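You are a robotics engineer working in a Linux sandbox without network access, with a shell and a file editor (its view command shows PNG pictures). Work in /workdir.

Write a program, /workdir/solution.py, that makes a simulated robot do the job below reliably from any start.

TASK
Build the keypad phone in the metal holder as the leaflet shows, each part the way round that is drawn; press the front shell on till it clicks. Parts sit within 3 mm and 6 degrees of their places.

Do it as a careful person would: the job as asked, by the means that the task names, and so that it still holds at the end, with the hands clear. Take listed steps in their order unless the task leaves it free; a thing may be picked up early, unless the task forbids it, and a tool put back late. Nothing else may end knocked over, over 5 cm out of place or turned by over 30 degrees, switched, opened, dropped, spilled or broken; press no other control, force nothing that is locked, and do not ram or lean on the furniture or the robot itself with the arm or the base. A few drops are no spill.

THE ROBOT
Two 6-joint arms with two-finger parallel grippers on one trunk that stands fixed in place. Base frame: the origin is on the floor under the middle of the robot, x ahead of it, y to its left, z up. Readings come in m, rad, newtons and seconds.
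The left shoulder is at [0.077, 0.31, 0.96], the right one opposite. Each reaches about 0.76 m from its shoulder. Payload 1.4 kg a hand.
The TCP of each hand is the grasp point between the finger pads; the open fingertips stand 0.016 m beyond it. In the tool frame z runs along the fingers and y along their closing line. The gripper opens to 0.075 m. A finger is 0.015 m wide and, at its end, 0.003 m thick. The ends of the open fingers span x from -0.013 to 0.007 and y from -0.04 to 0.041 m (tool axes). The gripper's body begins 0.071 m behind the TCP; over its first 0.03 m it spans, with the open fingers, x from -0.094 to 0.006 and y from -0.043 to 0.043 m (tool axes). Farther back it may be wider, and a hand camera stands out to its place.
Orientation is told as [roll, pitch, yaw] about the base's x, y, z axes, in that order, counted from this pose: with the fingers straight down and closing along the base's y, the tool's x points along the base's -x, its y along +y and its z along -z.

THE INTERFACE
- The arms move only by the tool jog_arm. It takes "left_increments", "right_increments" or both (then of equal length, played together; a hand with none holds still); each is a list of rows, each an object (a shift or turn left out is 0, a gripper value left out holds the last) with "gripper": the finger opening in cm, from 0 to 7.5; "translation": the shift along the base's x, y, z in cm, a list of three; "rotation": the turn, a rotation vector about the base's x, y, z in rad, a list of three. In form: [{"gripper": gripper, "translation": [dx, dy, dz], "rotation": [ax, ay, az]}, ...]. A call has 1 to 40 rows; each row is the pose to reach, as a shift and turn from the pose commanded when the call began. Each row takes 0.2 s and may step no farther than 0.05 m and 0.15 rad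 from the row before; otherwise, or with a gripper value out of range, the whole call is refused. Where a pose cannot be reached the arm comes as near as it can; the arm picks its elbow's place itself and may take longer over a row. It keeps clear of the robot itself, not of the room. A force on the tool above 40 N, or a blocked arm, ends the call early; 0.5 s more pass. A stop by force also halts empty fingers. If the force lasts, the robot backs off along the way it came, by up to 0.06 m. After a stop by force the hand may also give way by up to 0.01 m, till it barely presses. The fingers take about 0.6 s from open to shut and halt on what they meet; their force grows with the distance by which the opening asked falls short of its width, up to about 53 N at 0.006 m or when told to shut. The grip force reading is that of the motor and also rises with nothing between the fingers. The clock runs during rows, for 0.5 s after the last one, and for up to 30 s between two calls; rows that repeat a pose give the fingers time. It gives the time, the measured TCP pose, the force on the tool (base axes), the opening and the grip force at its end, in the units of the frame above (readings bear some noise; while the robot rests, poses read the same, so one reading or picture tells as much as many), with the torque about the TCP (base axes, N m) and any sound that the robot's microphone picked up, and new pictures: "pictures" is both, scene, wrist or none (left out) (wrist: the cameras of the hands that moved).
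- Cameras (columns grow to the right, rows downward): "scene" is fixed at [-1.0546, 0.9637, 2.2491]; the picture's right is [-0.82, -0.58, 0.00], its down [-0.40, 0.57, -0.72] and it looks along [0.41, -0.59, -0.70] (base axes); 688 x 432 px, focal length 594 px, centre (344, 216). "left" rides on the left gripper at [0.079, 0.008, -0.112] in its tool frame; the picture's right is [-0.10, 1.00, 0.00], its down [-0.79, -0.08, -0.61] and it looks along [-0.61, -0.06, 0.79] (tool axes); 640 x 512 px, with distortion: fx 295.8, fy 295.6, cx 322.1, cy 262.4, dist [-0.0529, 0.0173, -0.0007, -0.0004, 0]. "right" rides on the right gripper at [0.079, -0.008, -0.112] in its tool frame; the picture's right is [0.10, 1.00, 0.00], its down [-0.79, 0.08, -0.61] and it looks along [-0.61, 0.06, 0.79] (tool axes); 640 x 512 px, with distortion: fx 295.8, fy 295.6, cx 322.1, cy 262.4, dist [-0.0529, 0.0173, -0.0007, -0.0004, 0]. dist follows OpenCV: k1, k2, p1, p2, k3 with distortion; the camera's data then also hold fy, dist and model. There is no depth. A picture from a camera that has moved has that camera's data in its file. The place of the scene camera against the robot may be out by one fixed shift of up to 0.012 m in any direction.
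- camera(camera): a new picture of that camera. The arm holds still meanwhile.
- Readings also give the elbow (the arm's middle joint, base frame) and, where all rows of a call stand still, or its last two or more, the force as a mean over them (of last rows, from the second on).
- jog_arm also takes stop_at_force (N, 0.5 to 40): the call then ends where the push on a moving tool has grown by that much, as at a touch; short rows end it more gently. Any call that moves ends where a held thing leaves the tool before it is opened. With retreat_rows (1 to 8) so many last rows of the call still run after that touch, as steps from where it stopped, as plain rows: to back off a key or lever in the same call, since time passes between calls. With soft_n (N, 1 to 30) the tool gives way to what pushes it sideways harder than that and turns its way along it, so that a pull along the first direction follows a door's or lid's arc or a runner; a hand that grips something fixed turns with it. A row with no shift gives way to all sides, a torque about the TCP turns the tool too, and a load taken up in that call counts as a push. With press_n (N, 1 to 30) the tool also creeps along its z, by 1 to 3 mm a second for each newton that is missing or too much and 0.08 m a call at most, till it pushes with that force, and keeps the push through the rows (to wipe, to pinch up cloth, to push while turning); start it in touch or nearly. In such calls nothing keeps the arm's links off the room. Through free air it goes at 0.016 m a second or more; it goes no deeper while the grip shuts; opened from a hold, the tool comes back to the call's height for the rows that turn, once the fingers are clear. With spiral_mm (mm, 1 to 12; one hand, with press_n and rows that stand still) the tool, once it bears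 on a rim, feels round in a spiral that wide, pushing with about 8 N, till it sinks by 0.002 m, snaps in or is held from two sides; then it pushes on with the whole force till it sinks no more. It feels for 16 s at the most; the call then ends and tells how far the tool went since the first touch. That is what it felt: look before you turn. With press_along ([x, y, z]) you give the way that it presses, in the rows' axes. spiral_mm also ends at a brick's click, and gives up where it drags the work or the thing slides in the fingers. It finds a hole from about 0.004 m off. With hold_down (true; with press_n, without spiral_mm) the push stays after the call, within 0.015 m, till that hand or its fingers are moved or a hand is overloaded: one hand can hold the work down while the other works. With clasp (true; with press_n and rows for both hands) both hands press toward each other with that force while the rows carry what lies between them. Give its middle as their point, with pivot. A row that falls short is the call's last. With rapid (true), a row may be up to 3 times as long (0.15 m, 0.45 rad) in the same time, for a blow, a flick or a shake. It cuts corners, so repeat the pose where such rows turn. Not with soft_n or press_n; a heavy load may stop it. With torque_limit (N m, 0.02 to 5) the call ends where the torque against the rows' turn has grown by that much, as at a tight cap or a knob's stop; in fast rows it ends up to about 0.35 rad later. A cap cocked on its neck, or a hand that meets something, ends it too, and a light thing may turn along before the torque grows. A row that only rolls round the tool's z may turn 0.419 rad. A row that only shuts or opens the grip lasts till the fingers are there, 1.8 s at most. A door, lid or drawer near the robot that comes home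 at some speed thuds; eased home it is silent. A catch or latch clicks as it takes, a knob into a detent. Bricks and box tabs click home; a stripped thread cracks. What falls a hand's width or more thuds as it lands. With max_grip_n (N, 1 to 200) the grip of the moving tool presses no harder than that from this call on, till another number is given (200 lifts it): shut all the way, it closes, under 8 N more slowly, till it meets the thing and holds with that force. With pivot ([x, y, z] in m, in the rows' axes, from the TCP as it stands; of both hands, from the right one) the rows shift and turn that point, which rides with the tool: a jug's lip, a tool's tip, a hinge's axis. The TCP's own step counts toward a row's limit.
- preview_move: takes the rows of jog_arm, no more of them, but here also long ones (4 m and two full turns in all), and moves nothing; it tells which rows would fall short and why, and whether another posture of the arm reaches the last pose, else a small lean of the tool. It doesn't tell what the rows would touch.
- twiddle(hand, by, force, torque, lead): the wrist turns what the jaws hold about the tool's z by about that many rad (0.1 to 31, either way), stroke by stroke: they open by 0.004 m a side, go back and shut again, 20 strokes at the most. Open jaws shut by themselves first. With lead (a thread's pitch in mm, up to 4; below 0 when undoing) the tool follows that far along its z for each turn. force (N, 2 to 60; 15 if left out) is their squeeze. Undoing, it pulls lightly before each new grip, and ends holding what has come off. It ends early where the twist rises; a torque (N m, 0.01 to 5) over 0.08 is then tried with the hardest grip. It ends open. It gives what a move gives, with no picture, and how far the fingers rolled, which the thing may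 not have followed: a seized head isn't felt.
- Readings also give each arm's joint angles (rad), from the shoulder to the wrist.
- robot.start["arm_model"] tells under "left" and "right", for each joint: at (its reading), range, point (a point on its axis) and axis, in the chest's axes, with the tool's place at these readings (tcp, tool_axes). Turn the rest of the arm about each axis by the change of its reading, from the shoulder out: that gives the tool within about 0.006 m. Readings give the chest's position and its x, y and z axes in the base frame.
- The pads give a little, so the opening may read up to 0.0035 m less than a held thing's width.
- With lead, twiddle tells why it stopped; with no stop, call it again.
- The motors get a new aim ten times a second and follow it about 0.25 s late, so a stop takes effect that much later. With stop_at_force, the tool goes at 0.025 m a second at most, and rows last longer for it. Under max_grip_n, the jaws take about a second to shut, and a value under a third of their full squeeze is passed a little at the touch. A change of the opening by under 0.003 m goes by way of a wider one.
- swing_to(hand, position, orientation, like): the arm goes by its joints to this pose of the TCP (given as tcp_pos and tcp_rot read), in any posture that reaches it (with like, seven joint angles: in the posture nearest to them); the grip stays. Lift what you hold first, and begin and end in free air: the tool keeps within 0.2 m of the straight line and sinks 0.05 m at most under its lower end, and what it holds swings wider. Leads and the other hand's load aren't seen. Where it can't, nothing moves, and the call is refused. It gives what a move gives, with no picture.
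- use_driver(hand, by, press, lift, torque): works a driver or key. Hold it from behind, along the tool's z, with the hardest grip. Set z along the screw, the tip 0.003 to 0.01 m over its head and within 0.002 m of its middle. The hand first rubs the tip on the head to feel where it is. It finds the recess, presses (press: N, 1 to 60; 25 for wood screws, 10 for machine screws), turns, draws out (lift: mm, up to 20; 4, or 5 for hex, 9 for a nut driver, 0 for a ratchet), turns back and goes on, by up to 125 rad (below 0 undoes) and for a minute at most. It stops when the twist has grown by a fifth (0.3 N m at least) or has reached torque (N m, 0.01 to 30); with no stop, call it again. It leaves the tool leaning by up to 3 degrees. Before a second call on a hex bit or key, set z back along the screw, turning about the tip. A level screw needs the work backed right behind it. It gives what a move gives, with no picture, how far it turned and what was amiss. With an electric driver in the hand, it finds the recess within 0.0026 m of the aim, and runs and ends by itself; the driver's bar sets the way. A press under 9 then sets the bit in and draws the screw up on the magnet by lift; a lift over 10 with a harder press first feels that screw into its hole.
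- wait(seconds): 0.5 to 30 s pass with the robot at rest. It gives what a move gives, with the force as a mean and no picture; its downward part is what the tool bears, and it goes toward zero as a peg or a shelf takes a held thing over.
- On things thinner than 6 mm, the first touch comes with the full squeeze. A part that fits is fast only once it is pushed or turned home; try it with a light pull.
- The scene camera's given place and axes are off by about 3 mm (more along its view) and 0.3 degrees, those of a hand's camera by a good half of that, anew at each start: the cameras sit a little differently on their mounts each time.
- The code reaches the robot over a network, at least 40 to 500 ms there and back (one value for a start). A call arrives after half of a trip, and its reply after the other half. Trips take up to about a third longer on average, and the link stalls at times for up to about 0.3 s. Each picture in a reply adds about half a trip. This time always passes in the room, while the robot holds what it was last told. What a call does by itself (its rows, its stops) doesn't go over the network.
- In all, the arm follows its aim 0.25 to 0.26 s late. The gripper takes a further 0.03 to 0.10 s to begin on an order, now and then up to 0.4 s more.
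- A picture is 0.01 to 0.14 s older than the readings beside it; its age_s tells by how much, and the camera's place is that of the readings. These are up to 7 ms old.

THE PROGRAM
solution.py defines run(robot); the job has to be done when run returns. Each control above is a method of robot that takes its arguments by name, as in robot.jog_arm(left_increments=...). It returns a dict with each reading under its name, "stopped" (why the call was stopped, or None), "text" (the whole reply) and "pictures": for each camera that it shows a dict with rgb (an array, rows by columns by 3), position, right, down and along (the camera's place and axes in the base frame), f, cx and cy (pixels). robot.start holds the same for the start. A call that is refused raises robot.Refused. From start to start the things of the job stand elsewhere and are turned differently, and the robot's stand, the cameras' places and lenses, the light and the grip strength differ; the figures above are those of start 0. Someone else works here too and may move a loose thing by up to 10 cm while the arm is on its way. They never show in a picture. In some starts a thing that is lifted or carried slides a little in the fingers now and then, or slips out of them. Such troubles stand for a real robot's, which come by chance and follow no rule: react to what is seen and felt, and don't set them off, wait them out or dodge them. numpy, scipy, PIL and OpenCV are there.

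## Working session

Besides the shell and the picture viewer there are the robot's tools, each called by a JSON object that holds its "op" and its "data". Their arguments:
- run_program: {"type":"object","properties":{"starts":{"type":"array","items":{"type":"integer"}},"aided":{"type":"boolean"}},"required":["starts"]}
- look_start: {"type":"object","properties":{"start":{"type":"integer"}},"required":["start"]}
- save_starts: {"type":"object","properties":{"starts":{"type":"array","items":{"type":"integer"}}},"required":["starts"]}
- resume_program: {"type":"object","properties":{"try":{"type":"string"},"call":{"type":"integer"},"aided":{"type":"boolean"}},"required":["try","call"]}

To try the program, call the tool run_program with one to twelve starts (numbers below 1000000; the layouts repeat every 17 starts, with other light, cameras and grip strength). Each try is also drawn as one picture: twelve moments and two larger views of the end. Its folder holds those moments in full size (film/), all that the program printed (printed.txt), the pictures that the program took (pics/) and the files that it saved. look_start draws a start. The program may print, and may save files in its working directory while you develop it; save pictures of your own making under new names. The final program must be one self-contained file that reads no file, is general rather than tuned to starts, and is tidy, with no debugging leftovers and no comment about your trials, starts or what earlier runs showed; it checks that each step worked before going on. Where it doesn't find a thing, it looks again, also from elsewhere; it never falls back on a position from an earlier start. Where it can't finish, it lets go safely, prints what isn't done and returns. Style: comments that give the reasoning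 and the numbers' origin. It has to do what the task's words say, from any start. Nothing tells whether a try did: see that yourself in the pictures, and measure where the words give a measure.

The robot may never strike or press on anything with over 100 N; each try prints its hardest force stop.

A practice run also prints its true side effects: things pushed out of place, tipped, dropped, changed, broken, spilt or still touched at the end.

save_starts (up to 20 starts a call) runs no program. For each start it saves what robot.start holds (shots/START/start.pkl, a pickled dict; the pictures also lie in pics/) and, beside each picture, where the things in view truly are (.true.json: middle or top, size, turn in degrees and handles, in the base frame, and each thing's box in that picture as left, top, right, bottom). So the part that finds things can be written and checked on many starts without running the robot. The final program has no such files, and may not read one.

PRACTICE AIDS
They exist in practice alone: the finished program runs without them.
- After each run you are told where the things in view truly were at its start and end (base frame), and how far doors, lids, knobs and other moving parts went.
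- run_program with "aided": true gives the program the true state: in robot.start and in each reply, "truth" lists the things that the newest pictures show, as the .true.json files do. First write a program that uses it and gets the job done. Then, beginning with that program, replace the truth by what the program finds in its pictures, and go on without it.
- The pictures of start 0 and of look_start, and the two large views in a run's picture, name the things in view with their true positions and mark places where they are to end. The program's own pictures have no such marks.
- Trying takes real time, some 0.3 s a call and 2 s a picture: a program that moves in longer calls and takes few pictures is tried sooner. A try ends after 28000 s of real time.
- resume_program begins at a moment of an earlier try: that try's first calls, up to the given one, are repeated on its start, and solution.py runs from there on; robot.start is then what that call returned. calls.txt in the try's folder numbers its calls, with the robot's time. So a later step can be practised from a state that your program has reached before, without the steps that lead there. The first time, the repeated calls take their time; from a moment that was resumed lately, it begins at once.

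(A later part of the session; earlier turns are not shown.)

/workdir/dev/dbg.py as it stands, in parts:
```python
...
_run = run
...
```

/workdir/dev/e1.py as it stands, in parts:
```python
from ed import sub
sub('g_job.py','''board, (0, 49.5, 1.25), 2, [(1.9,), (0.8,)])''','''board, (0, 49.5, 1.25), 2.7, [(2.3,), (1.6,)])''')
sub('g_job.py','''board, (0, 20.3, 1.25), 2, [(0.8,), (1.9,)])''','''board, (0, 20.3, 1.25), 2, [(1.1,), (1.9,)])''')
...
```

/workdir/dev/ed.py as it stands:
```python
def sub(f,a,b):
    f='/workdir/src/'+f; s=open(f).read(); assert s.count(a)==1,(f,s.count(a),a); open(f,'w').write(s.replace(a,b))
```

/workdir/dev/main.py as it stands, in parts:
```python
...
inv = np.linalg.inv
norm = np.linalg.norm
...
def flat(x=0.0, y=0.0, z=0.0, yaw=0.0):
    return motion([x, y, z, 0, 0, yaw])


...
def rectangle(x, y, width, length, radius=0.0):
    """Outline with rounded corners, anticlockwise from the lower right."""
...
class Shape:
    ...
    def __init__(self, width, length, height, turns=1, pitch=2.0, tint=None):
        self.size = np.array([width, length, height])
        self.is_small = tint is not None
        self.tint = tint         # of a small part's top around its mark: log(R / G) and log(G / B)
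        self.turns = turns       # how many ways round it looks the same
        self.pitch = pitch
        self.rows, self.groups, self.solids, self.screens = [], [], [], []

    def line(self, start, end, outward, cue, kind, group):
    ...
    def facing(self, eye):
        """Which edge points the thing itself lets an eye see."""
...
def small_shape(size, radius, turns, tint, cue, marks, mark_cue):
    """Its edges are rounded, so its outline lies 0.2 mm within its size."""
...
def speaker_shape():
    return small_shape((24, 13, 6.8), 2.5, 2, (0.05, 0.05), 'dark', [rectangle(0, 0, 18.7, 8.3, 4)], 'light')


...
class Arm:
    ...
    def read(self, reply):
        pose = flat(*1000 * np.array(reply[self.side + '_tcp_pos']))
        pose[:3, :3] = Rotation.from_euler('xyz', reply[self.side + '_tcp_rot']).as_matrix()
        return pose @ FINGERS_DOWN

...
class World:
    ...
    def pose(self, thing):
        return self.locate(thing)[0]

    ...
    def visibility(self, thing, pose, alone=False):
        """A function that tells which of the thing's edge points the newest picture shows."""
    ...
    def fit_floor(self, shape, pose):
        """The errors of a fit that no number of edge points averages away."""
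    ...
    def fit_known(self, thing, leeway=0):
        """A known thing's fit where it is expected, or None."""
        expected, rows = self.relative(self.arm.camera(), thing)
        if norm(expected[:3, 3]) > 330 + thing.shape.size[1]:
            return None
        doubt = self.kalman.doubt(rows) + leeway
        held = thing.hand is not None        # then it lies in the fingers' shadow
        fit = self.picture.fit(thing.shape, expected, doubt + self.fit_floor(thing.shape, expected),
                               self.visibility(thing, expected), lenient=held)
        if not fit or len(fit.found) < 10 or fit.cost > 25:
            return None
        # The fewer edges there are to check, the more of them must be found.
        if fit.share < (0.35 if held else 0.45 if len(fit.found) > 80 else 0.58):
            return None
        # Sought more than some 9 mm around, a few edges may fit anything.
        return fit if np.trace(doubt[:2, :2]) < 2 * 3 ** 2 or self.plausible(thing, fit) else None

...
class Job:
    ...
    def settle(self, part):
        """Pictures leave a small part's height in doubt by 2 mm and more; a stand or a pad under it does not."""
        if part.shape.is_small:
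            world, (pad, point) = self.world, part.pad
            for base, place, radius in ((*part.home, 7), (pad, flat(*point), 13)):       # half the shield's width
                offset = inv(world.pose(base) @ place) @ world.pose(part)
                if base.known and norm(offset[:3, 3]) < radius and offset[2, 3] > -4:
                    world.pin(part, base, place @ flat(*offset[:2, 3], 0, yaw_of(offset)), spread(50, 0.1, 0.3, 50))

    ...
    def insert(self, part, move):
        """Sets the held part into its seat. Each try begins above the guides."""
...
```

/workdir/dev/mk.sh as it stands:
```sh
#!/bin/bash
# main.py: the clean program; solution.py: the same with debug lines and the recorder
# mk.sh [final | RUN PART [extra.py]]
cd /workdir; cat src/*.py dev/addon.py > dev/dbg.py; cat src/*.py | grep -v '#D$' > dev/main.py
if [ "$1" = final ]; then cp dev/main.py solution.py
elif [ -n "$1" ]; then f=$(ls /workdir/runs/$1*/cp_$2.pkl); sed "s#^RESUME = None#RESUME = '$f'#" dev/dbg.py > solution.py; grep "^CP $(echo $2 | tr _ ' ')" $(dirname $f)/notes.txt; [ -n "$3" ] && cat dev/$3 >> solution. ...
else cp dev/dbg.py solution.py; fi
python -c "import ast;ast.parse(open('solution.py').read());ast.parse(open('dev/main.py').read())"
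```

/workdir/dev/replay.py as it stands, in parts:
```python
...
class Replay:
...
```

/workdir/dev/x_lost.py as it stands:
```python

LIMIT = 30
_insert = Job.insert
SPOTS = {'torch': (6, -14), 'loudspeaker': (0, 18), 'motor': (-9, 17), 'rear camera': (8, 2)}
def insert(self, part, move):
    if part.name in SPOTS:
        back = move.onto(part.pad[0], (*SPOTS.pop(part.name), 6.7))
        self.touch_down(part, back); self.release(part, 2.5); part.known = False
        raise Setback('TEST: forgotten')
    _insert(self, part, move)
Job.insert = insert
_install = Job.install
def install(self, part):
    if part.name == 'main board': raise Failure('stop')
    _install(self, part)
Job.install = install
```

```bash
cd /workdir/dev; python - <<'EOF'
from ed import sub
sub('b_shapes.py','''        self.pitch = pitch
''','''        self.pitch = pitch
        self.in_glare = None     # the same shape as it looks where it mirrors a window
''')
sub('b_shapes.py','''    return small_shape((24, 13, 6.8), 2.5, 2, (0.05, 0.05), 'dark', [rectangle(0, 0, 18.7, 8.3, 4)], 'light')
''','''    """Its matt grille is lighter than its glossy top, but darker in glare."""
    body, grille = ((24, 13, 6.8), 2.5, 2, (0.05, 0.05), 'dark'), [rectangle(0, 0, 18.7, 8.3, 4)]
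    shape = small_shape(*body, grille, 'light')
    shape.in_glare = small_shape(*body, grille, 'dark')
    return shape
''')
sub('e_world.py','''        fit = self.picture.fit(thing.shape, expected, doubt + self.fit_floor(thing.shape, expected),
                               self.visibility(thing, expected), lenient=held)
''','''        search = expected, doubt + self.fit_floor(thing.shape, expected), self.visibility(thing, expected)
        fit = self.picture.fit(thing.shape, *search, lenient=held)
        if thing.shape.in_glare and (share := fit.share if fit else 0) < 0.8:
            glaring = self.picture.fit(thing.shape.in_glare, *search, lenient=held)
            if glaring and glaring.share > max(share, 0.68):     # the outline alone makes up 0.65 of the edges
                fit = glaring
''')
sub('g_job.py','''            for base, place, radius in ((*part.home, 7), (pad, flat(*point), 13)):       # half the shield's width
                offset = inv(world.pose(base) @ place) @ world.pose(part)
                if base.known and norm(offset[:3, 3]) < radius and offset[2, 3] > -4:
''','''            flat_top = np.minimum(pad.shape.size[:2] / 2 - 2, 37)        # the board has guides farther out
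            for base, place, extent in ((*part.home, 6), (pad, flat(z=point[2]), flat_top)):
                offset = inv(world.pose(base) @ place) @ world.pose(part)
                if base.known and (np.abs(offset[:2, 3]) < extent).all() and -4 < offset[2, 3] < 7:
''')
EOF
cd ..; bash dev/mk.sh final; python - <<'EOF'
import sys; sys.path.insert(0,'/workdir/dev')
from main import *
s=speaker_shape(); print((s.group==0).sum(),(s.group==1).sum(), s.facing(np.array([0,-90,90.])).sum(), (s.group[s.facing(np.array([0,-90,90.]))]==0).mean())
EOF
cat > dev/t_rep.py <<'EOF'
# feeds a recorded debug run's replies to the current sources, as far as the calls agree
from replay import *; import dbg
r=Replay(sys.argv[1]); r.start['pictures']=r.start['pictures']
dbg.checkpoint=lambda *a:None; dbg.LIMIT=30
if len(sys.argv)>2: exec(open(sys.argv[2]).read(),dbg.__dict__)
try: dbg._run(r)
except End as e: print('END',e,r.n)
EOF
cd dev; (timeout 280 python t_rep.py 068_start153 x_lost.py > /tmp/r153.txt 2>&1 & timeout 280 python t_rep.py 068_start149 x_lost.py > /tmp/r149.txt 2>&1; wait); tail -n 25 /tmp/r153.txt | cut -c1-200; echo; grep -v " go \| at " /tmp/r149.txt | tail -n 25 | cut -d'|' -f1 | cut -c1-160
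```

```text
116 34 115 0.7043478260869566
[110 332s r] go [0.   0.59 2.29] | holder:0.98/1 front :0.76/1 rear s:0.95/3 main b:0.96/0 left m:1.00/0 right :1.00/0 batter:0.95/1 loudsp:0.86/2 torch:0.85/1 rear c:0.80/1
[110 332s r] stand battery [  8.45 -11.14  -1.5 ] | holder:0.98/1 front :0.76/1 rear s:0.95/3 main b:0.96/0 left m:1.00/0 right :1.00/0 batter:0.95/1 loudsp:0.86/2 torch:0.85/1 rear c:0.80/1
[110 332s r] CLOSER [461.15 -34.6  758.32] 0.15768984409078227 | holder:0.98/1 front :0.76/1 rear s:0.95/3 main b:0.96/0 left m:1.00/0 right :1.00/0 batter:0.95/1 loudsp:0.86/2 torch:0.85/1 rear c:0.8
[113 332s r] PLAN torch right lean 25 tip 2.9 width 16.2 gaps (4.5, 1.6) to rear shell 180 yaw 1 cost 4.9 | holder:0.98/1 front :0.76/1 rear s:0.95/3 main b:0.96/0 left m:1.00/0 right :1.00/0 batter:0
[114 340s r] go [ 5.35  1.64 -0.26] | holder:1.00/2 front :0.77/1 rear s:0.92/4 main b:0.63/1 left m:1.00/1 right :1.00/0 batter:0.92/0 keypad:0.53/0 displa:1.00/0 torch:0.86/0 rear c:0.85/1 earpie:0.
[114 340s r] stand battery [  8.74 -11.87  -0.  ] | holder:1.00/2 front :0.77/1 rear s:0.92/4 main b:0.63/1 left m:1.00/1 right :1.00/0 batter:0.92/0 keypad:0.53/0 displa:1.00/0 torch:0.86/0 rear c:0.
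[115 344s r] go [0.48 0.51 0.36] | holder:0.99/2 front :0.67/6 rear s:0.78/2 left m:0.97/1 right :1.00/0 batter:0.89/1 torch:0.83/1 motor:0.68/2 rear c:0.79/1 earpie:0.62/0
[116 348s r] go [ 0.78  1.18 -0.5 ] | holder:0.98/1 front :0.68/2 rear s:0.86/1 left m:1.00/0 right :0.96/0 batter:0.93/1 torch:0.78/1 motor:0.66/4 rear c:0.80/1 earpie:0.68/0
[116 348s r] hover [0.75 0.7  6.31] | holder:0.98/1 front :0.68/2 rear s:0.86/1 left m:1.00/0 right :0.96/0 batter:0.93/1 torch:0.78/1 motor:0.66/4 rear c:0.80/1 earpie:0.68/0
[117 351s r] go [ 0.18 -0.4  -0.55] | holder:0.99/2 front :0.65/1 rear s:0.84/2 left m:1.00/0 right :0.96/0 batter:0.81/0 motor:0.61/1 rear c:0.73/1 earpie:0.66/1
Trying again: the torch is not where it was.
[121 358s r] go [-0.31 -0.75 -2.93] | holder:0.97/0 front :0.80/0 rear s:0.97/1 main b:0.97/0 left m:1.00/0 right :1.00/0 batter:0.92/1 keypad:0.78/0 displa:1.00/0 earpie:0.98/1
[121 358s r] found torch [464.11 -32.38 753.12] 89.7 2.6 {'outline': np.float64(0.8333333333333334), 'mark': np.float64(0.7916666666666666)} | holder:0.97/0 front :0.80/0 rear s:0.97/1 main b:0.97/0 l
[123 366s r] go [-0.96 -1.67 -3.01] | holder:0.97/1 front :0.72/0 rear s:0.94/1 main b:0.94/0 left m:1.00/0 right :1.00/0 batter:0.92/0 loudsp:0.84/2 torch:0.82/2 rear c:0.85/1
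[123 366s r] stand battery [  8.23 -10.65  -2.64] | holder:0.97/1 front :0.72/0 rear s:0.94/1 main b:0.94/0 left m:1.00/0 right :1.00/0 batter:0.92/0 loudsp:0.84/2 torch:0.82/2 rear c:0.85/1
[123 366s r] CLOSER [461.89 -33.38 758.34] 0.11008037699477799 | holder:0.97/1 front :0.72/0 rear s:0.94/1 main b:0.94/0 left m:1.00/0 right :1.00/0 batter:0.92/0 loudsp:0.84/2 torch:0.82/2 rear c:0.8
[126 366s r] PLAN torch right lean 25 tip 2.9 width 16.2 gaps (4.5, 1.6) to rear shell 180 yaw 0 cost 5.6 | holder:0.97/1 front :0.72/0 rear s:0.94/1 main b:0.94/0 left m:1.00/0 right :1.00/0 batter:0
[127 379s r] go [ 3.71  2.16 -0.53] | holder:1.00/1 front :0.73/1 rear s:0.88/1 main b:0.59/0 left m:1.00/0 right :0.95/0 batter:0.91/0 keypad:0.47/0 displa:0.93/0 torch:0.83/0 rear c:0.78/1 earpie:0.
[127 379s r] stand battery [  8.79 -11.96  -0.  ] | holder:1.00/1 front :0.73/1 rear s:0.88/1 main b:0.59/0 left m:1.00/0 right :0.95/0 batter:0.91/0 keypad:0.47/0 displa:0.93/0 torch:0.83/0 rear c:0.
[128 384s r] go [2.67 2.05 1.76] | holder:1.00/9 front :0.66/2 rear s:0.85/1 left m:1.00/0 right :0.97/0 batter:0.86/1 torch:0.81/1 motor:0.66/1 rear c:0.78/1 earpie:0.66/1
[129 387s r] go [0.6  0.08 1.81] | holder:0.99/4 front :0.65/5 rear s:0.79/1 left m:1.00/0 right :0.97/0 batter:0.86/0 torch:0.72/1 motor:0.68/1 rear c:0.74/1 earpie:0.68/0
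[129 387s r] hover [0.67 0.05 8.62] | holder:0.99/4 front :0.65/5 rear s:0.79/1 left m:1.00/0 right :0.97/0 batter:0.86/0 torch:0.72/1 motor:0.68/1 rear c:0.74/1 earpie:0.68/0
[130 390s r] go [ 1.03 -0.54  1.2 ] | holder:0.98/4 front :0.61/1 rear s:0.82/1 left m:1.00/0 right :0.96/0 batter:0.84/0 torch:0.62/1 motor:0.70/1 rear c:0.82/2 earpie:0.62/0
[130 390s r] down [1.   0.72 1.17] | holder:0.98/4 front :0.61/1 rear s:0.82/1 left m:1.00/0 right :0.96/0 batter:0.84/0 torch:0.62/1 motor:0.70/1 rear c:0.82/2 earpie:0.62/0
END diverged at 132: {'max_grip_n', 'right_increments'} vs {'right_increments'} 132

[42 130s l] SEAT rear shell [0.49 0.09 0.11] 0.62 [-0.11 -0.52  0.33  0.74] 
[44 130s l] PLAN battery left lean 10 tip 2.9 width 52.0 gaps (4.5, 4.5) to rear shell 0 yaw 90 cost 2.0 
[47 145s l] hover [0.23 0.85 6.16] 
[48 148s l] down [0.23 0.82 0.23] 
[50 151s l] crept [0.42 1.   0.27] 
[50 151s l] shut 51.3 52.0 12.3 
[51 153s l] lifted 51.3 [ 0.3  -0.   -0.04  0.01  0.01  0.  ] [ 0.18  0.17 -0.22  0.01 -0.01  0.  ] 
[56 173s l] sunk 
[61 184s l] SEAT battery [ 0.03 -0.18  0.69] 0.24 [0.78 1.17 0.59 0.21] 
[64 184s l] PLAN torch left lean 20 tip 2.9 width 16.2 gaps (4.5, 1.6) to rear shell 180 yaw -91 cost 2.9 
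[65 193s l] stand left mat [ 0.32  0.43 -0.31] 
[67 201s l] hover [0.8  0.97 7.43] 
[68 204s l] down [0.66 0.38 1.83] 
[69 208s l] down [0.06 1.43 0.07] 
[70 211s l] down [0.43 1.77 0.76] 
[71 215s l] down [0.4  1.03 0.08] 
[73 218s l] crept [0.26 0.33 0.56] 
[73 218s l] shut 15.0 16.2 16.3 
[74 219s l] lifted 15.0 [-0.8   0.   -0.59 -0.   -0.02 -0.  ] [-0.02  0.66 -0.29  0.01  0.   -0.  ] 
[77 233s l] TOUCH [-0.61 -0.52 -0.45 -0.54] [0.0, 0.1, 2.3] 
Trying again: TEST: forgotten.
[83 245s l] found torch [314.53  16.88 752.97] 87.3 14.9 {'outline': np.float64(0.7962962962962963), 'mark': np.float64(1.0)} 
[85 255s l] stand battery [  8.78 -13.21  -1.69] 
[85 255s l] CLOSER [312.56  18.28 758.19] 0.6497221665795171 
[85 255s l] PLAN torch left lean 20 tip 2.9 width 16.2 gaps (4.5, 1.6) to rear shell 180 yaw -2 cost 3.1 
```

```bash
cd /workdir/dev; tail -n 4 /tmp/r149.txt | cut -c1-200; python - <<'EOF'
from ed import sub
sub('e_world.py','''max(share, 0.68):     # the outline alone makes up 0.65 of the edges''','''max(share, 0.7):      # the outline alone has up to 0.7 of the edges''')
EOF
cd ..; bash dev/mk.sh final; diff dev/final_062.py solution.py; awk 'length>120' solution.py | head; python -m pyflakes solution.py 2>&1 | head; grep -c '#D' solution.py
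```

```text
[85 255s l] stand battery [  8.78 -13.21  -1.69] | holder:0.98/0 front :0.89/0 rear s:0.88/1 main b:0.86/0 left m:1.00/0 right :1.00/0 batter:0.82/3 torch:0.89/1 earpie:0.82/1
[85 255s l] CLOSER [312.56  18.28 758.19] 0.6497221665795171 | holder:0.98/0 front :0.89/0 rear s:0.88/1 main b:0.86/0 left m:1.00/0 right :1.00/0 batter:0.82/3 torch:0.89/1 earpie:0.82/1
[85 255s l] PLAN torch left lean 20 tip 2.9 width 16.2 gaps (4.5, 1.6) to rear shell 180 yaw -2 cost 3.1 | holder:0.98/0 front :0.89/0 rear s:0.88/1 main b:0.86/0 left m:1.00/0 right :1.00/0 batter:0.
END diverged at 94: {'left_increments', 'pictures'} vs {'left_increments'} 94
147a148
>         self.in_glare = None     # the same shape as it looks where it mirrors a window
301c302,306
<     return small_shape((24, 13, 6.8), 2.5, 2, (0.05, 0.05), 'dark', [rectangle(0, 0, 18.7, 8.3, 4)], 'light')
---
>     """Its matt grille is lighter than its glossy top, but darker in glare."""
>     body, grille = ((24, 13, 6.8), 2.5, 2, (0.05, 0.05), 'dark'), [rectangle(0, 0, 18.7, 8.3, 4)]
>     shape = small_shape(*body, grille, 'light')
>     shape.in_glare = small_shape(*body, grille, 'dark')
>     return shape
1037,1038c1042,1047
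<         fit = self.picture.fit(thing.shape, expected, doubt + self.fit_floor(thing.shape, expected),
<                                self.visibility(thing, expected), lenient=held)
---
>         search = expected, doubt + self.fit_floor(thing.shape, expected), self.visibility(thing, expected)
>         fit = self.picture.fit(thing.shape, *search, lenient=held)
>         if thing.shape.in_glare and (share := fit.share if fit else 0) < 0.8:
>             glaring = self.picture.fit(thing.shape.in_glare, *search, lenient=held)
>             if glaring and glaring.share > max(share, 0.7):      # the outline alone has up to 0.7 of the edges
>                 fit = glaring
1569a1579,1588
>     def settle(self, part):
>         """Pictures leave a small part's height in doubt by 2 mm and more; a stand or a pad under it does not."""
>         if part.shape.is_small:
>             world, (pad, point) = self.world, part.pad
>             flat_top = np.minimum(pad.shape.size[:2] / 2 - 2, 37)        # the board has guides farther out
>             for base, place, extent in ((*part.home, 6), (pad, flat(z=point[2]), flat_top)):
>                 offset = inv(world.pose(base) @ place) @ world.pose(part)
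>                 if base.known and (np.abs(offset[:2, 3]) < extent).all() and -4 < offset[2, 3] < 7:
>                     world.pin(part, base, place @ flat(*offset[:2, 3], 0, yaw_of(offset)), spread(50, 0.1, 0.3, 50))
> 
1594c1613
<         mat, home = part.home
---
>         self.settle(part)
1597,1601d1615
<         elif part.shape.is_small and mat.known:
<             # Pictures leave a small part's height in doubt by 2 mm; the stand under it does not.
<             offset = inv(world.pose(mat) @ home) @ world.pose(part)
<             if norm(offset[:3, 3]) < 7 and offset[2, 3] > -4:
<                 world.pin(part, mat, home @ flat(*offset[:2, 3], 0, yaw_of(offset)), spread(50, 0.1, 0.3, 50))
1854a1869,1883
>     def choose(self, part):
>         """The part's next move; if there is none, each hand first looks at the part from nearer.
> 
>         One view cannot tell low from far, and a part that seems sunk into what
>         it lies on leaves the fingers no room.
>         """
>         for arm in (None, *sorted(self.world.arms, key=lambda arm: arm not in self.busy)):
>             if arm and self.view(self.world.pose(part)[:3, 3], 55, arm, ahead=30):
>                 self.confirm(part)
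>                 self.settle(part)
>             if move := Planner(self.world, part).plan(self.lying(part), self.is_clear):
>                 return move
>         part.known = False
>         raise Setback(f'no grip on the {part.name} takes it to its seat')
> 
1864,1867c1893
<         move = Planner(self.world, part).plan(self.lying(part), self.is_clear)
<         if move is None:
<             part.known = False
<             raise Setback(f'no grip on the {part.name} takes it to its seat')
---
>         move = self.choose(part)
python3.13: No module named pyflakes
0
```

```bash
cd /workdir; cp solution.py dev/final_069.py; rm -rf dev/src_069; cp -r src dev/src_069
```

```text
(no output)
```

{"op": "run_program", "data": {"starts": [161,162,163,164,165,166,167,168,169,170,171,172]}}

```text
start 161: the program ran to its end; ended at 1146 s after 399 calls; force stops 0; side effects: none; picture: runs/069_start161/film.png
truly, at the start (base frame, m): rear shell middle [0.439, -0.028, 0.757], turned 82.0 degrees; small battery middle [0.365, 0.14, 0.755], turned 90.0 degrees; loudspeaker middle [0.445, 0.14, 0.755], turned 0.0 degrees; rear camera middle [0.5, 0.14, 0.755], turned -90.0 degrees; vibration motor middle [0.555, 0.14, 0.755], turned -90.0 degrees; torch module middle [0.515, 0.055, 0.755], turned 0.0 degrees; main board middle [0.408, -0.218, 0.754], turned -93.0 degrees; display module middle [0.383, -0.311, 0.754], turned 87.0 degrees; keypad middle [0.538, -0.32, 0.756], turned -93.0 degrees; front shell middle [0.563, -0.229, 0.75], turned -93.0 degrees; brown mailer left front ear middle [0.326, -0.605, 0.741], turned to -0.0 degrees (shut 90.0, open 0.0); brown mailer left inner wall middle [0.405, -0.531, 0.741], turned to -0.0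 degrees (shut 90.0, open 0.0); mended phone middle [0.405, -0.41, 0.748], turned -86.0 degrees; brown mailer left wall top middle [0.405, -0.563, 0.741], turned to -0.0 degrees (shut 90.0, open 0.0); brown mailer left outer wall middle [0.405, -0.595, 0.741], turned to -0.0 degrees (shut 90.0, open 0.0); brown mailer front wall middle [0.325, -0.715, 0.741], turned to 0.0 degrees (shut 90.0, open 0.0)
truly, at the end (base frame, m): rear shell middle [0.455, -0.07, 0.756], turned -90.0 degrees; small battery middle [0.432, -0.07, 0.755], turned -90.0 degrees; loudspeaker middle [0.47, -0.069, 0.755], turned 90.0 degrees; rear camera middle [0.488, -0.06, 0.755], turned -90.0 degrees; vibration motor middle [0.487, -0.079, 0.755], turned -90.0 degrees; torch module middle [0.504, -0.07, 0.755], turned -90.0 degrees; main board middle [0.456, -0.07, 0.761], turned -90.0 degrees; display module middle [0.476, -0.07, 0.762], turned -90.0 degrees; earpiece middle [0.505, -0.069, 0.762], turned -90.0 degrees; keypad middle [0.427, -0.069, 0.764], turned -90.0 degrees; front shell middle [0.455, -0.07, 0.761], turned -90.0 degrees; mended phone middle [0.405, -0.41, 0.748], turned -86.0 degrees; brown mailer left inner wall middle [0.405, -0.531, 0.741], turned to -0.0 degrees (shut 90.0, open 0.0); brown mailer left wall top middle [0.405, -0.563, 0.741], turned to -0.0 degrees (shut 90.0, open 0.0); brown mailer left front ear middle [0.326, -0.605, 0.741], turned to -0.0 degrees (shut 90.0, open 0.0); brown mailer left outer wall middle [0.405, -0.595, 0.741], turned to -0.0 degrees (shut 90.0, open 0.0)
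truly, parts that move: brown mailer left front ear turns from 90 (shut) to 0 (open) degrees: -0 at the start, -0 to -0 on the way, -0 at the end; brown mailer left inner wall turns from 90 (shut) to 0 (open) degrees: -0 at the start, -0 to -0 on the way, -0 at the end; brown mailer left wall top turns from 90 (shut) to 0 (open) degrees: -0 at the start, -0 to -0 on the way, -0 at the end; brown mailer left outer wall turns from 90 (shut) to 0 (open) degrees: -0 at the start, -0 to -0 on the way, -0 at the end; brown mailer front wall turns from 90 (shut) to 0 (open) degrees: 0 at the start, 0 to 0 on the way, 0 at the end; brown mailer left back ear turns from 90 (shut) to 0 (open) degrees: 0 at the start, 0 to 0 on the way, 0 at the end
The phone is built, and its front shell has clicked on.

start 162: the program ran to its end; ended at 1131 s after 341 calls; force stops 0; side effects: none; picture: runs/069_start162/film.png
truly, at the start (base frame, m): rear shell middle [0.462, -0.035, 0.759], turned -91.0 degrees; small battery middle [0.436, 0.175, 0.755], turned 92.0 degrees; loudspeaker middle [0.516, 0.178, 0.755], turned 2.0 degrees; rear camera middle [0.571, 0.179, 0.755], turned -88.0 degrees; torch module middle [0.589, 0.095, 0.755], turned 2.0 degrees; main board middle [0.406, -0.146, 0.754], turned -89.0 degrees; display module middle [0.388, -0.242, 0.754], turned 91.0 degrees; earpiece middle [0.463, -0.24, 0.754], turned -89.0 degrees; keypad middle [0.543, -0.239, 0.756], turned -89.0 degrees; front shell middle [0.561, -0.147, 0.75], turned -89.0 degrees; parts rest middle [0.487, -0.195, 0.746], turned -89.0 degrees; mended phone middle [0.455, -0.36, 0.748], turned -86.0 degrees
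truly, at the end (base frame, m): rear shell middle [0.505, -0.02, 0.756], turned -90.0 degrees; small battery middle [0.482, -0.02, 0.755], turned -90.0 degrees; loudspeaker middle [0.519, -0.02, 0.755], turned 90.0 degrees; rear camera middle [0.538, -0.01, 0.755], turned -90.0 degrees; vibration motor middle [0.538, -0.029, 0.755], turned -91.0 degrees; torch module middle [0.554, -0.019, 0.755], turned -90.0 degrees; main board middle [0.506, -0.019, 0.761], turned -90.0 degrees; display module middle [0.526, -0.019, 0.762], turned -90.0 degrees; keypad middle [0.476, -0.019, 0.764], turned -90.0 degrees; front shell middle [0.505, -0.02, 0.761], turned -90.0 degrees; brown mailer left front ear middle [0.376, -0.555, 0.741], turned to -0.0 degrees (shut 90.0, open 0.0); brown mailer left inner wall middle [0.455, -0.481, 0.741], turned to -0.0 degrees (shut 90.0, open 0.0); mended phone middle [0.455, -0.36, 0.748], turned -86.0 degrees; brown mailer left wall top middle [0.455, -0.512, 0.741], turned to -0.0 degrees (shut 90.0, open 0.0); brown mailer left outer wall middle [0.455, -0.545, 0.741], turned to -0.0 degrees (shut 90.0, open 0.0); brown mailer front wall middle [0.375, -0.665, 0.741], turned to 0.0 degrees (shut 90.0, open 0.0)
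truly, parts that move: brown mailer left front ear turns from 90 (shut) to 0 (open) degrees: -0 at the start, -0 to -0 on the way, -0 at the end; brown mailer left inner wall turns from 90 (shut) to 0 (open) degrees: -0 at the start, -0 to -0 on the way, -0 at the end; brown mailer left wall top turns from 90 (shut) to 0 (open) degrees: -0 at the start, -0 to -0 on the way, -0 at the end; brown mailer left outer wall turns from 90 (shut) to 0 (open) degrees: -0 at the start, -0 to -0 on the way, -0 at the end; brown mailer front wall turns from 90 (shut) to 0 (open) degrees: 0 at the start, 0 to 0 on the way, 0 at the end; brown mailer left back ear turns from 90 (shut) to 0 (open) degrees: 0 at the start, 0 to 0 on the way, 0 at the end
The phone is built, and its front shell has clicked on.

start 163: the program ran to its end; ended at 959 s after 321 calls; force stops 0; side effects: none; picture: runs/069_start163/film.png
truly, at the start (base frame, m): rear shell middle [0.375, 0.131, 0.758], turned 166.0 degrees; small battery middle [0.315, 0.34, 0.755], turned 90.0 degrees; loudspeaker middle [0.395, 0.34, 0.755], turned 0.0 degrees; torch module middle [0.465, 0.255, 0.755], turned 0.0 degrees; main board middle [0.372, -0.01, 0.754], turned -85.0 degrees; display module middle [0.359, -0.106, 0.754], turned 95.0 degrees; earpiece middle [0.434, -0.1, 0.754], turned -85.0 degrees; keypad middle [0.514, -0.094, 0.756], turned -85.0 degrees; front shell middle [0.526, 0.0, 0.75], turned -85.0 degrees; parts rest middle [0.405, 0.295, 0.746], turned -90.0 degrees; brown mailer left front ear middle [0.276, -0.405, 0.741], turned to -0.0 degrees (shut 90.0, open 0.0); brown mailer left outer wall middle [0.355, -0.395, 0.741], turned to -0.0 degrees (shut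 90.0, open 0.0); brown mailer left wall top middle [0.355, -0.363, 0.741], turned to -0.0 degrees (shut 90.0, open 0.0); brown mailer left inner wall middle [0.355, -0.331, 0.741], turned to -0.0 degrees (shut 90.0, open 0.0); brown mailer front wall middle [0.275, -0.515, 0.741], turned to 0.0 degrees (shut 90.0, open 0.0); brown mailer middle [0.355, -0.515, 0.741], turned -90.0 degrees
truly, at the end (base frame, m): main board middle [0.405, 0.13, 0.761], turned -90.0 degrees; display module middle [0.425, 0.13, 0.762], turned -90.0 degrees; keypad middle [0.376, 0.13, 0.764], turned -90.0 degrees; front shell middle [0.405, 0.13, 0.761], turned -90.0 degrees; brown mailer left front ear middle [0.276, -0.405, 0.741], turned to -0.0 degrees (shut 90.0, open 0.0); brown mailer left outer wall middle [0.355, -0.395, 0.741], turned to -0.0 degrees (shut 90.0, open 0.0); brown mailer front wall middle [0.275, -0.515, 0.741], turned to 0.0 degrees (shut 90.0, open 0.0); brown mailer left wall top middle [0.355, -0.363, 0.741], turned to -0.0 degrees (shut 90.0, open 0.0); brown mailer middle [0.355, -0.515, 0.741], turned -90.0 degrees; brown mailer left inner wall middle [0.355, -0.331, 0.741], turned to -0.0 degrees (shut 90.0, open 0.0); brown mailer left back ear middle [0.434, -0.405, 0.741], turned to 0.0 degrees (shut 90.0, open 0.0); brown mailer back wall middle [0.436, -0.515, 0.741], turned to -0.0 degrees (shut 90.0, open 0.0); parts rest middle [0.405, 0.295, 0.746], turned -90.0 degrees; brown mailer right front ear middle [0.276, -0.625, 0.741], turned to -0.0 degrees (shut 90.0, open 0.0); brown mailer right outer wall middle [0.355, -0.635, 0.741], turned to -0.0 degrees (shut 90.0, open 0.0); mended phone middle [0.355, -0.21, 0.748], turned -86.0 degrees
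truly, parts that move: brown mailer left front ear turns from 90 (shut) to 0 (open) degrees: -0 at the start, -0 to -0 on the way, -0 at the end; brown mailer left outer wall turns from 90 (shut) to 0 (open) degrees: -0 at the start, -0 to -0 on the way, -0 at the end; brown mailer left wall top turns from 90 (shut) to 0 (open) degrees: -0 at the start, -0 to -0 on the way, -0 at the end; brown mailer left inner wall turns from 90 (shut) to 0 (open) degrees: -0 at the start, -0 to -0 on the way, -0 at the end; brown mailer front wall turns from 90 (shut) to 0 (open) degrees: 0 at the start, 0 to 0 on the way, 0 at the end; brown mailer left back ear turns from 90 (shut) to 0 (open) degrees: 0 at the start, 0 to 0 on the way, 0 at the end; brown mailer back wall turns from 90 (shut) to 0 (open) degrees: -0 at the start, -0 to -0 on the way, -0 at the end; brown mailer right front ear turns from 90 (shut) to 0 (open) degrees: -0 at the start, -0 to -0 on the way, -0 at the end
Trying again: the earpiece sits too deep in the fingers.
The phone is built, and its front shell has clicked on.

start 164: the program ran to its end; ended at 874 s after 310 calls; force stops 0; side effects: none; picture: runs/069_start164/film.png
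truly, at the start (base frame, m): rear shell middle [0.465, -0.03, 0.76], turned 180.0 degrees; small battery middle [0.288, 0.185, 0.755], turned 92.0 degrees; loudspeaker middle [0.368, 0.187, 0.755], turned 2.0 degrees; rear camera middle [0.423, 0.189, 0.755], turned -88.0 degrees; vibration motor middle [0.478, 0.191, 0.755], turned -88.0 degrees; torch module middle [0.441, 0.105, 0.755], turned 2.0 degrees; main board middle [0.314, -0.145, 0.754], turned -94.0 degrees; display module middle [0.288, -0.239, 0.754], turned 86.0 degrees; earpiece middle [0.362, -0.244, 0.754], turned -94.0 degrees; keypad middle [0.442, -0.249, 0.756], turned -94.0 degrees; front shell middle [0.469, -0.159, 0.75], turned -94.0 degrees; parts rest middle [0.39, -0.201, 0.746], turned -94.0 degrees; mended phone middle [0.355, -0.36, 0.748], turned -86.0 degrees; boxed charger middle [0.495, -0.36, 0.749], turned -95.0 degrees; parts rest middle [0.38, 0.143, 0.746], turned -88.0 degrees; leaflet middle [0.694, -0.111, 0.873], turned -79.0 degrees
truly, at the end (base frame, m): rear shell middle [0.405, -0.02, 0.756], turned -90.0 degrees; small battery middle [0.382, -0.02, 0.755], turned -90.0 degrees; loudspeaker middle [0.42, -0.02, 0.755], turned 90.0 degrees; rear camera middle [0.438, -0.01, 0.755], turned -89.0 degrees; vibration motor middle [0.438, -0.029, 0.755], turned -90.0 degrees; torch module middle [0.453, -0.02, 0.755], turned 90.0 degrees; main board middle [0.405, -0.019, 0.761], turned -90.0 degrees; display module middle [0.426, -0.019, 0.762], turned -90.0 degrees; keypad middle [0.376, -0.019, 0.764], turned -90.0 degrees; front shell middle [0.405, -0.02, 0.761], turned -90.0 degrees; brown mailer left inner wall middle [0.355, -0.481, 0.741], turned to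 -0.0 degrees (shut 90.0, open 0.0); mended phone middle [0.355, -0.36, 0.748], turned -86.0 degrees; brown mailer left wall top middle [0.355, -0.512, 0.741], turned to -0.0 degrees (shut 90.0, open 0.0); brown mailer left front ear middle [0.276, -0.555, 0.741], turned to -0.0 degrees (shut 90.0, open 0.0); brown mailer left outer wall middle [0.355, -0.545, 0.741], turned to -0.0 degrees (shut 90.0, open 0.0); brown mailer left back ear middle [0.434, -0.555, 0.741], turned to 0.0 degrees (shut 90.0, open 0.0)
truly, parts that move: brown mailer left inner wall turns from 90 (shut) to 0 (open) degrees: -0 at the start, -0 to -0 on the way, -0 at the end; brown mailer left wall top turns from 90 (shut) to 0 (open) degrees: -0 at the start, -0 to -0 on the way, -0 at the end; brown mailer left front ear turns from 90 (shut) to 0 (open) degrees: -0 at the start, -0 to -0 on the way, -0 at the end; brown mailer left outer wall turns from 90 (shut) to 0 (open) degrees: -0 at the start, -0 to -0 on the way, -0 at the end; brown mailer left back ear turns from 90 (shut) to 0 (open) degrees: 0 at the start, 0 to 0 on the way, 0 at the end
Trying again: the rear camera is not down in its seat.
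The phone is built, and its front shell has clicked on.

start 165: the program ran to its end; ended at 1231 s after 439 calls; force stops 0; side effects: none; picture: runs/069_start165/film.png
truly, at the start (base frame, m): rear shell middle [0.397, 0.088, 0.76], turned -51.0 degrees; small battery middle [0.315, 0.29, 0.755], turned 90.0 degrees; loudspeaker middle [0.395, 0.29, 0.755], turned 0.0 degrees; rear camera middle [0.45, 0.29, 0.755], turned -90.0 degrees; vibration motor middle [0.505, 0.29, 0.755], turned -90.0 degrees; torch module middle [0.465, 0.205, 0.755], turned 0.0 degrees; main board middle [0.33, -0.035, 0.754], turned -90.0 degrees; display module middle [0.31, -0.13, 0.754], turned 90.0 degrees; keypad middle [0.465, -0.13, 0.756], turned -90.0 degrees; front shell middle [0.544, 0.023, 0.749], turned 103.0 degrees; parts rest middle [0.41, -0.085, 0.746], turned -90.0 degrees; mended phone middle [0.355, -0.26, 0.748], turned -86.0 degrees; parts rest middle [0.405, 0.245, 0.746], turned -90.0 degrees; boxed charger middle [0.495, -0.26, 0.749], turned -95.0 degrees; brown mailer left inner wall middle [0.355, -0.381, 0.741], turned to -0.0 degrees (shut 90.0, open 0.0); brown mailer left wall top middle [0.355, -0.412, 0.741], turned to -0.0 degrees (shut 90.0, open 0.0)
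truly, at the end (base frame, m): rear shell middle [0.405, 0.08, 0.756], turned -90.0 degrees; display module middle [0.426, 0.08, 0.762], turned -90.0 degrees; keypad middle [0.376, 0.081, 0.764], turned -90.0 degrees; front shell middle [0.405, 0.08, 0.761], turned -90.0 degrees; brown mailer left front ear middle [0.276, -0.455, 0.741], turned to -0.0 degrees (shut 90.0, open 0.0); brown mailer left wall top middle [0.355, -0.412, 0.741], turned to -0.0 degrees (shut 90.0, open 0.0); brown mailer left outer wall middle [0.355, -0.445, 0.741], turned to -0.0 degrees (shut 90.0, open 0.0); brown mailer left inner wall middle [0.355, -0.381, 0.741], turned to -0.0 degrees (shut 90.0, open 0.0); brown mailer front wall middle [0.275, -0.565, 0.741], turned to 0.0 degrees (shut 90.0, open 0.0); brown mailer left back ear middle [0.434, -0.455, 0.741], turned to 0.0 degrees (shut 90.0, open 0.0); brown mailer middle [0.355, -0.565, 0.741], turned -90.0 degrees; mended phone middle [0.355, -0.26, 0.748], turned -86.0 degrees; brown mailer back wall middle [0.436, -0.565, 0.741], turned to -0.0 degrees (shut 90.0, open 0.0); parts rest middle [0.405, 0.245, 0.746], turned -90.0 degrees; brown mailer left lid wing middle [0.515, -0.464, 0.741], turned to 0.0 degrees (shut 90.0, open 0.0); brown mailer right front ear middle [0.276, -0.675, 0.741], turned to -0.0 degrees (shut 90.0, open 0.0)
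truly, parts that move: brown mailer left inner wall turns from 90 (shut) to 0 (open) degrees: -0 at the start, -0 to -0 on the way, -0 at the end; brown mailer left wall top turns from 90 (shut) to 0 (open) degrees: -0 at the start, -0 to -0 on the way, -0 at the end; brown mailer left outer wall turns from 90 (shut) to 0 (open) degrees: -0 at the start, -0 to -0 on the way, -0 at the end; brown mailer front wall turns from 90 (shut) to 0 (open) degrees: 0 at the start, 0 to 0 on the way, 0 at the end; brown mailer left back ear turns from 90 (shut) to 0 (open) degrees: 0 at the start, 0 to 0 on the way, 0 at the end; brown mailer back wall turns from 90 (shut) to 0 (open) degrees: -0 at the start, -0 to -0 on the way, -0 at the end; brown mailer right front ear turns from 90 (shut) to 0 (open) degrees: -0 at the start, -0 to -0 on the way, -0 at the end; brown mailer left front ear turns from 90 (shut) to 0 (open) degrees: -0 at the start, -0 to -0 on the way, -0 at the end
Trying again: stopped in row 24 (left hand): the held thing left the tool; the commanded pose is now the measured one.
Trying again: the display is not where it was.
The phone is built, and its front shell has clicked on.

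start 166: the program ran to its end; ended at 906 s after 321 calls; force stops 0; side effects: none; picture: runs/069_start166/film.png
truly, at the start (base frame, m): rear shell middle [0.271, 0.03, 0.757], turned -108.0 degrees; small battery middle [0.265, 0.24, 0.755], turned 90.0 degrees; loudspeaker middle [0.345, 0.24, 0.755], turned 0.0 degrees; rear camera middle [0.4, 0.24, 0.755], turned -90.0 degrees; vibration motor middle [0.455, 0.24, 0.755], turned -90.0 degrees; torch module middle [0.415, 0.155, 0.755], turned 0.0 degrees; main board middle [0.25, -0.12, 0.754], turned -92.0 degrees; display module middle [0.227, -0.215, 0.754], turned 88.0 degrees; earpiece middle [0.302, -0.217, 0.754], turned -92.0 degrees; keypad middle [0.382, -0.22, 0.756], turned -92.0 degrees; front shell middle [0.399, -0.102, 0.75], turned -98.0 degrees; parts rest middle [0.355, 0.195, 0.746], turned -90.0 degrees; parts rest middle [0.329, -0.173, 0.746], turned -92.0 degrees; mended phone middle [0.305, -0.31, 0.748], turned -86.0 degrees; boxed charger middle [0.445, -0.31, 0.749], turned -95.0 degrees; brown mailer left inner wall middle [0.305, -0.431, 0.741], turned to -0.0 degrees (shut 90.0, open 0.0)
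truly, at the end (base frame, m): rear shell middle [0.355, 0.03, 0.756], turned -90.0 degrees; main board middle [0.356, 0.029, 0.761], turned -90.0 degrees; display module middle [0.375, 0.029, 0.762], turned -90.0 degrees; earpiece middle [0.405, 0.029, 0.762], turned -90.0 degrees; keypad middle [0.326, 0.029, 0.764], turned -90.0 degrees; front shell middle [0.355, 0.03, 0.761], turned -90.0 degrees; brown mailer left inner wall middle [0.305, -0.431, 0.741], turned to -0.0 degrees (shut 90.0, open 0.0); brown mailer left wall top middle [0.305, -0.463, 0.741], turned to -0.0 degrees (shut 90.0, open 0.0); brown mailer left outer wall middle [0.305, -0.495, 0.741], turned to -0.0 degrees (shut 90.0, open 0.0); brown mailer left front ear middle [0.226, -0.505, 0.741], turned to -0.0 degrees (shut 90.0, open 0.0); mended phone middle [0.305, -0.31, 0.748], turned -86.0 degrees; brown mailer left back ear middle [0.384, -0.505, 0.741], turned to 0.0 degrees (shut 90.0, open 0.0); brown mailer middle [0.305, -0.615, 0.741], turned -90.0 degrees; boxed charger middle [0.445, -0.31, 0.749], turned -95.0 degrees; brown mailer front wall middle [0.225, -0.615, 0.741], turned to 0.0 degrees (shut 90.0, open 0.0); brown mailer left lid wing middle [0.465, -0.514, 0.741], turned to 0.0 degrees (shut 90.0, open 0.0)
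truly, parts that move: brown mailer left inner wall turns from 90 (shut) to 0 (open) degrees: -0 at the start, -0 to -0 on the way, -0 at the end; brown mailer left wall top turns from 90 (shut) to 0 (open) degrees: -0 at the start, -0 to -0 on the way, -0 at the end; brown mailer left outer wall turns from 90 (shut) to 0 (open) degrees: -0 at the start, -0 to -0 on the way, -0 at the end; brown mailer left front ear turns from 90 (shut) to 0 (open) degrees: -0 at the start, -0 to -0 on the way, -0 at the end; brown mailer left back ear turns from 90 (shut) to 0 (open) degrees: 0 at the start, 0 to 0 on the way, 0 at the end; brown mailer front wall turns from 90 (shut) to 0 (open) degrees: 0 at the start, 0 to 0 on the way, 0 at the end; brown mailer left lid wing turns from 90 (shut) to 0 (open) degrees: 0 at the start, 0 to 0 on the way, 0 at the end
The phone is built, and its front shell has clicked on.

start 167: the program ran to its end; ended at 915 s after 335 calls; force stops 0; side effects: none; picture: runs/069_start167/film.png
truly, at the start (base frame, m): rear shell middle [0.311, -0.122, 0.758], turned -137.0 degrees; small battery middle [0.3, 0.171, 0.755], turned 92.0 degrees; loudspeaker middle [0.38, 0.174, 0.755], turned 2.0 degrees; rear camera middle [0.435, 0.176, 0.755], turned -88.0 degrees; vibration motor middle [0.49, 0.178, 0.755], turned -88.0 degrees; torch module middle [0.453, 0.091, 0.755], turned 2.0 degrees; main board middle [0.296, -0.154, 0.754], turned -88.0 degrees; display module middle [0.28, -0.249, 0.754], turned 92.0 degrees; earpiece middle [0.355, -0.247, 0.754], turned -88.0 degrees; keypad middle [0.435, -0.244, 0.756], turned -88.0 degrees; front shell middle [0.468, -0.18, 0.75], turned 97.0 degrees; parts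 rest middle [0.378, -0.201, 0.746], turned -88.0 degrees; mended phone middle [0.305, -0.36, 0.748], turned -86.0 degrees; parts rest middle [0.392, 0.129, 0.746], turned -88.0 degrees; boxed charger middle [0.445, -0.36, 0.749], turned -95.0 degrees; brown mailer left inner wall middle [0.305, -0.481, 0.741], turned to -0.0 degrees (shut 90.0, open 0.0)
truly, at the end (base frame, m): rear shell middle [0.355, -0.02, 0.756], turned -90.0 degrees; small battery middle [0.332, -0.02, 0.755], turned -90.0 degrees; loudspeaker middle [0.37, -0.02, 0.755], turned 90.0 degrees; rear camera middle [0.388, -0.011, 0.755], turned -90.0 degrees; vibration motor middle [0.388, -0.03, 0.755], turned -90.0 degrees; torch module middle [0.404, -0.02, 0.755], turned 90.0 degrees; main board middle [0.356, -0.02, 0.761], turned -90.0 degrees; display module middle [0.376, -0.019, 0.762], turned -90.0 degrees; earpiece middle [0.405, -0.019, 0.762], turned -90.0 degrees; keypad middle [0.327, -0.019, 0.764], turned -90.0 degrees; front shell middle [0.355, -0.02, 0.761], turned -90.0 degrees; mended phone middle [0.305, -0.36, 0.748], turned -86.0 degrees; brown mailer left inner wall middle [0.305, -0.481, 0.741], turned to -0.0 degrees (shut 90.0, open 0.0); brown mailer left wall top middle [0.305, -0.513, 0.741], turned to -0.0 degrees (shut 90.0, open 0.0); brown mailer left outer wall middle [0.305, -0.545, 0.741], turned to -0.0 degrees (shut 90.0, open 0.0); brown mailer left front ear middle [0.226, -0.555, 0.741], turned to -0.0 degrees (shut 90.0, open 0.0)
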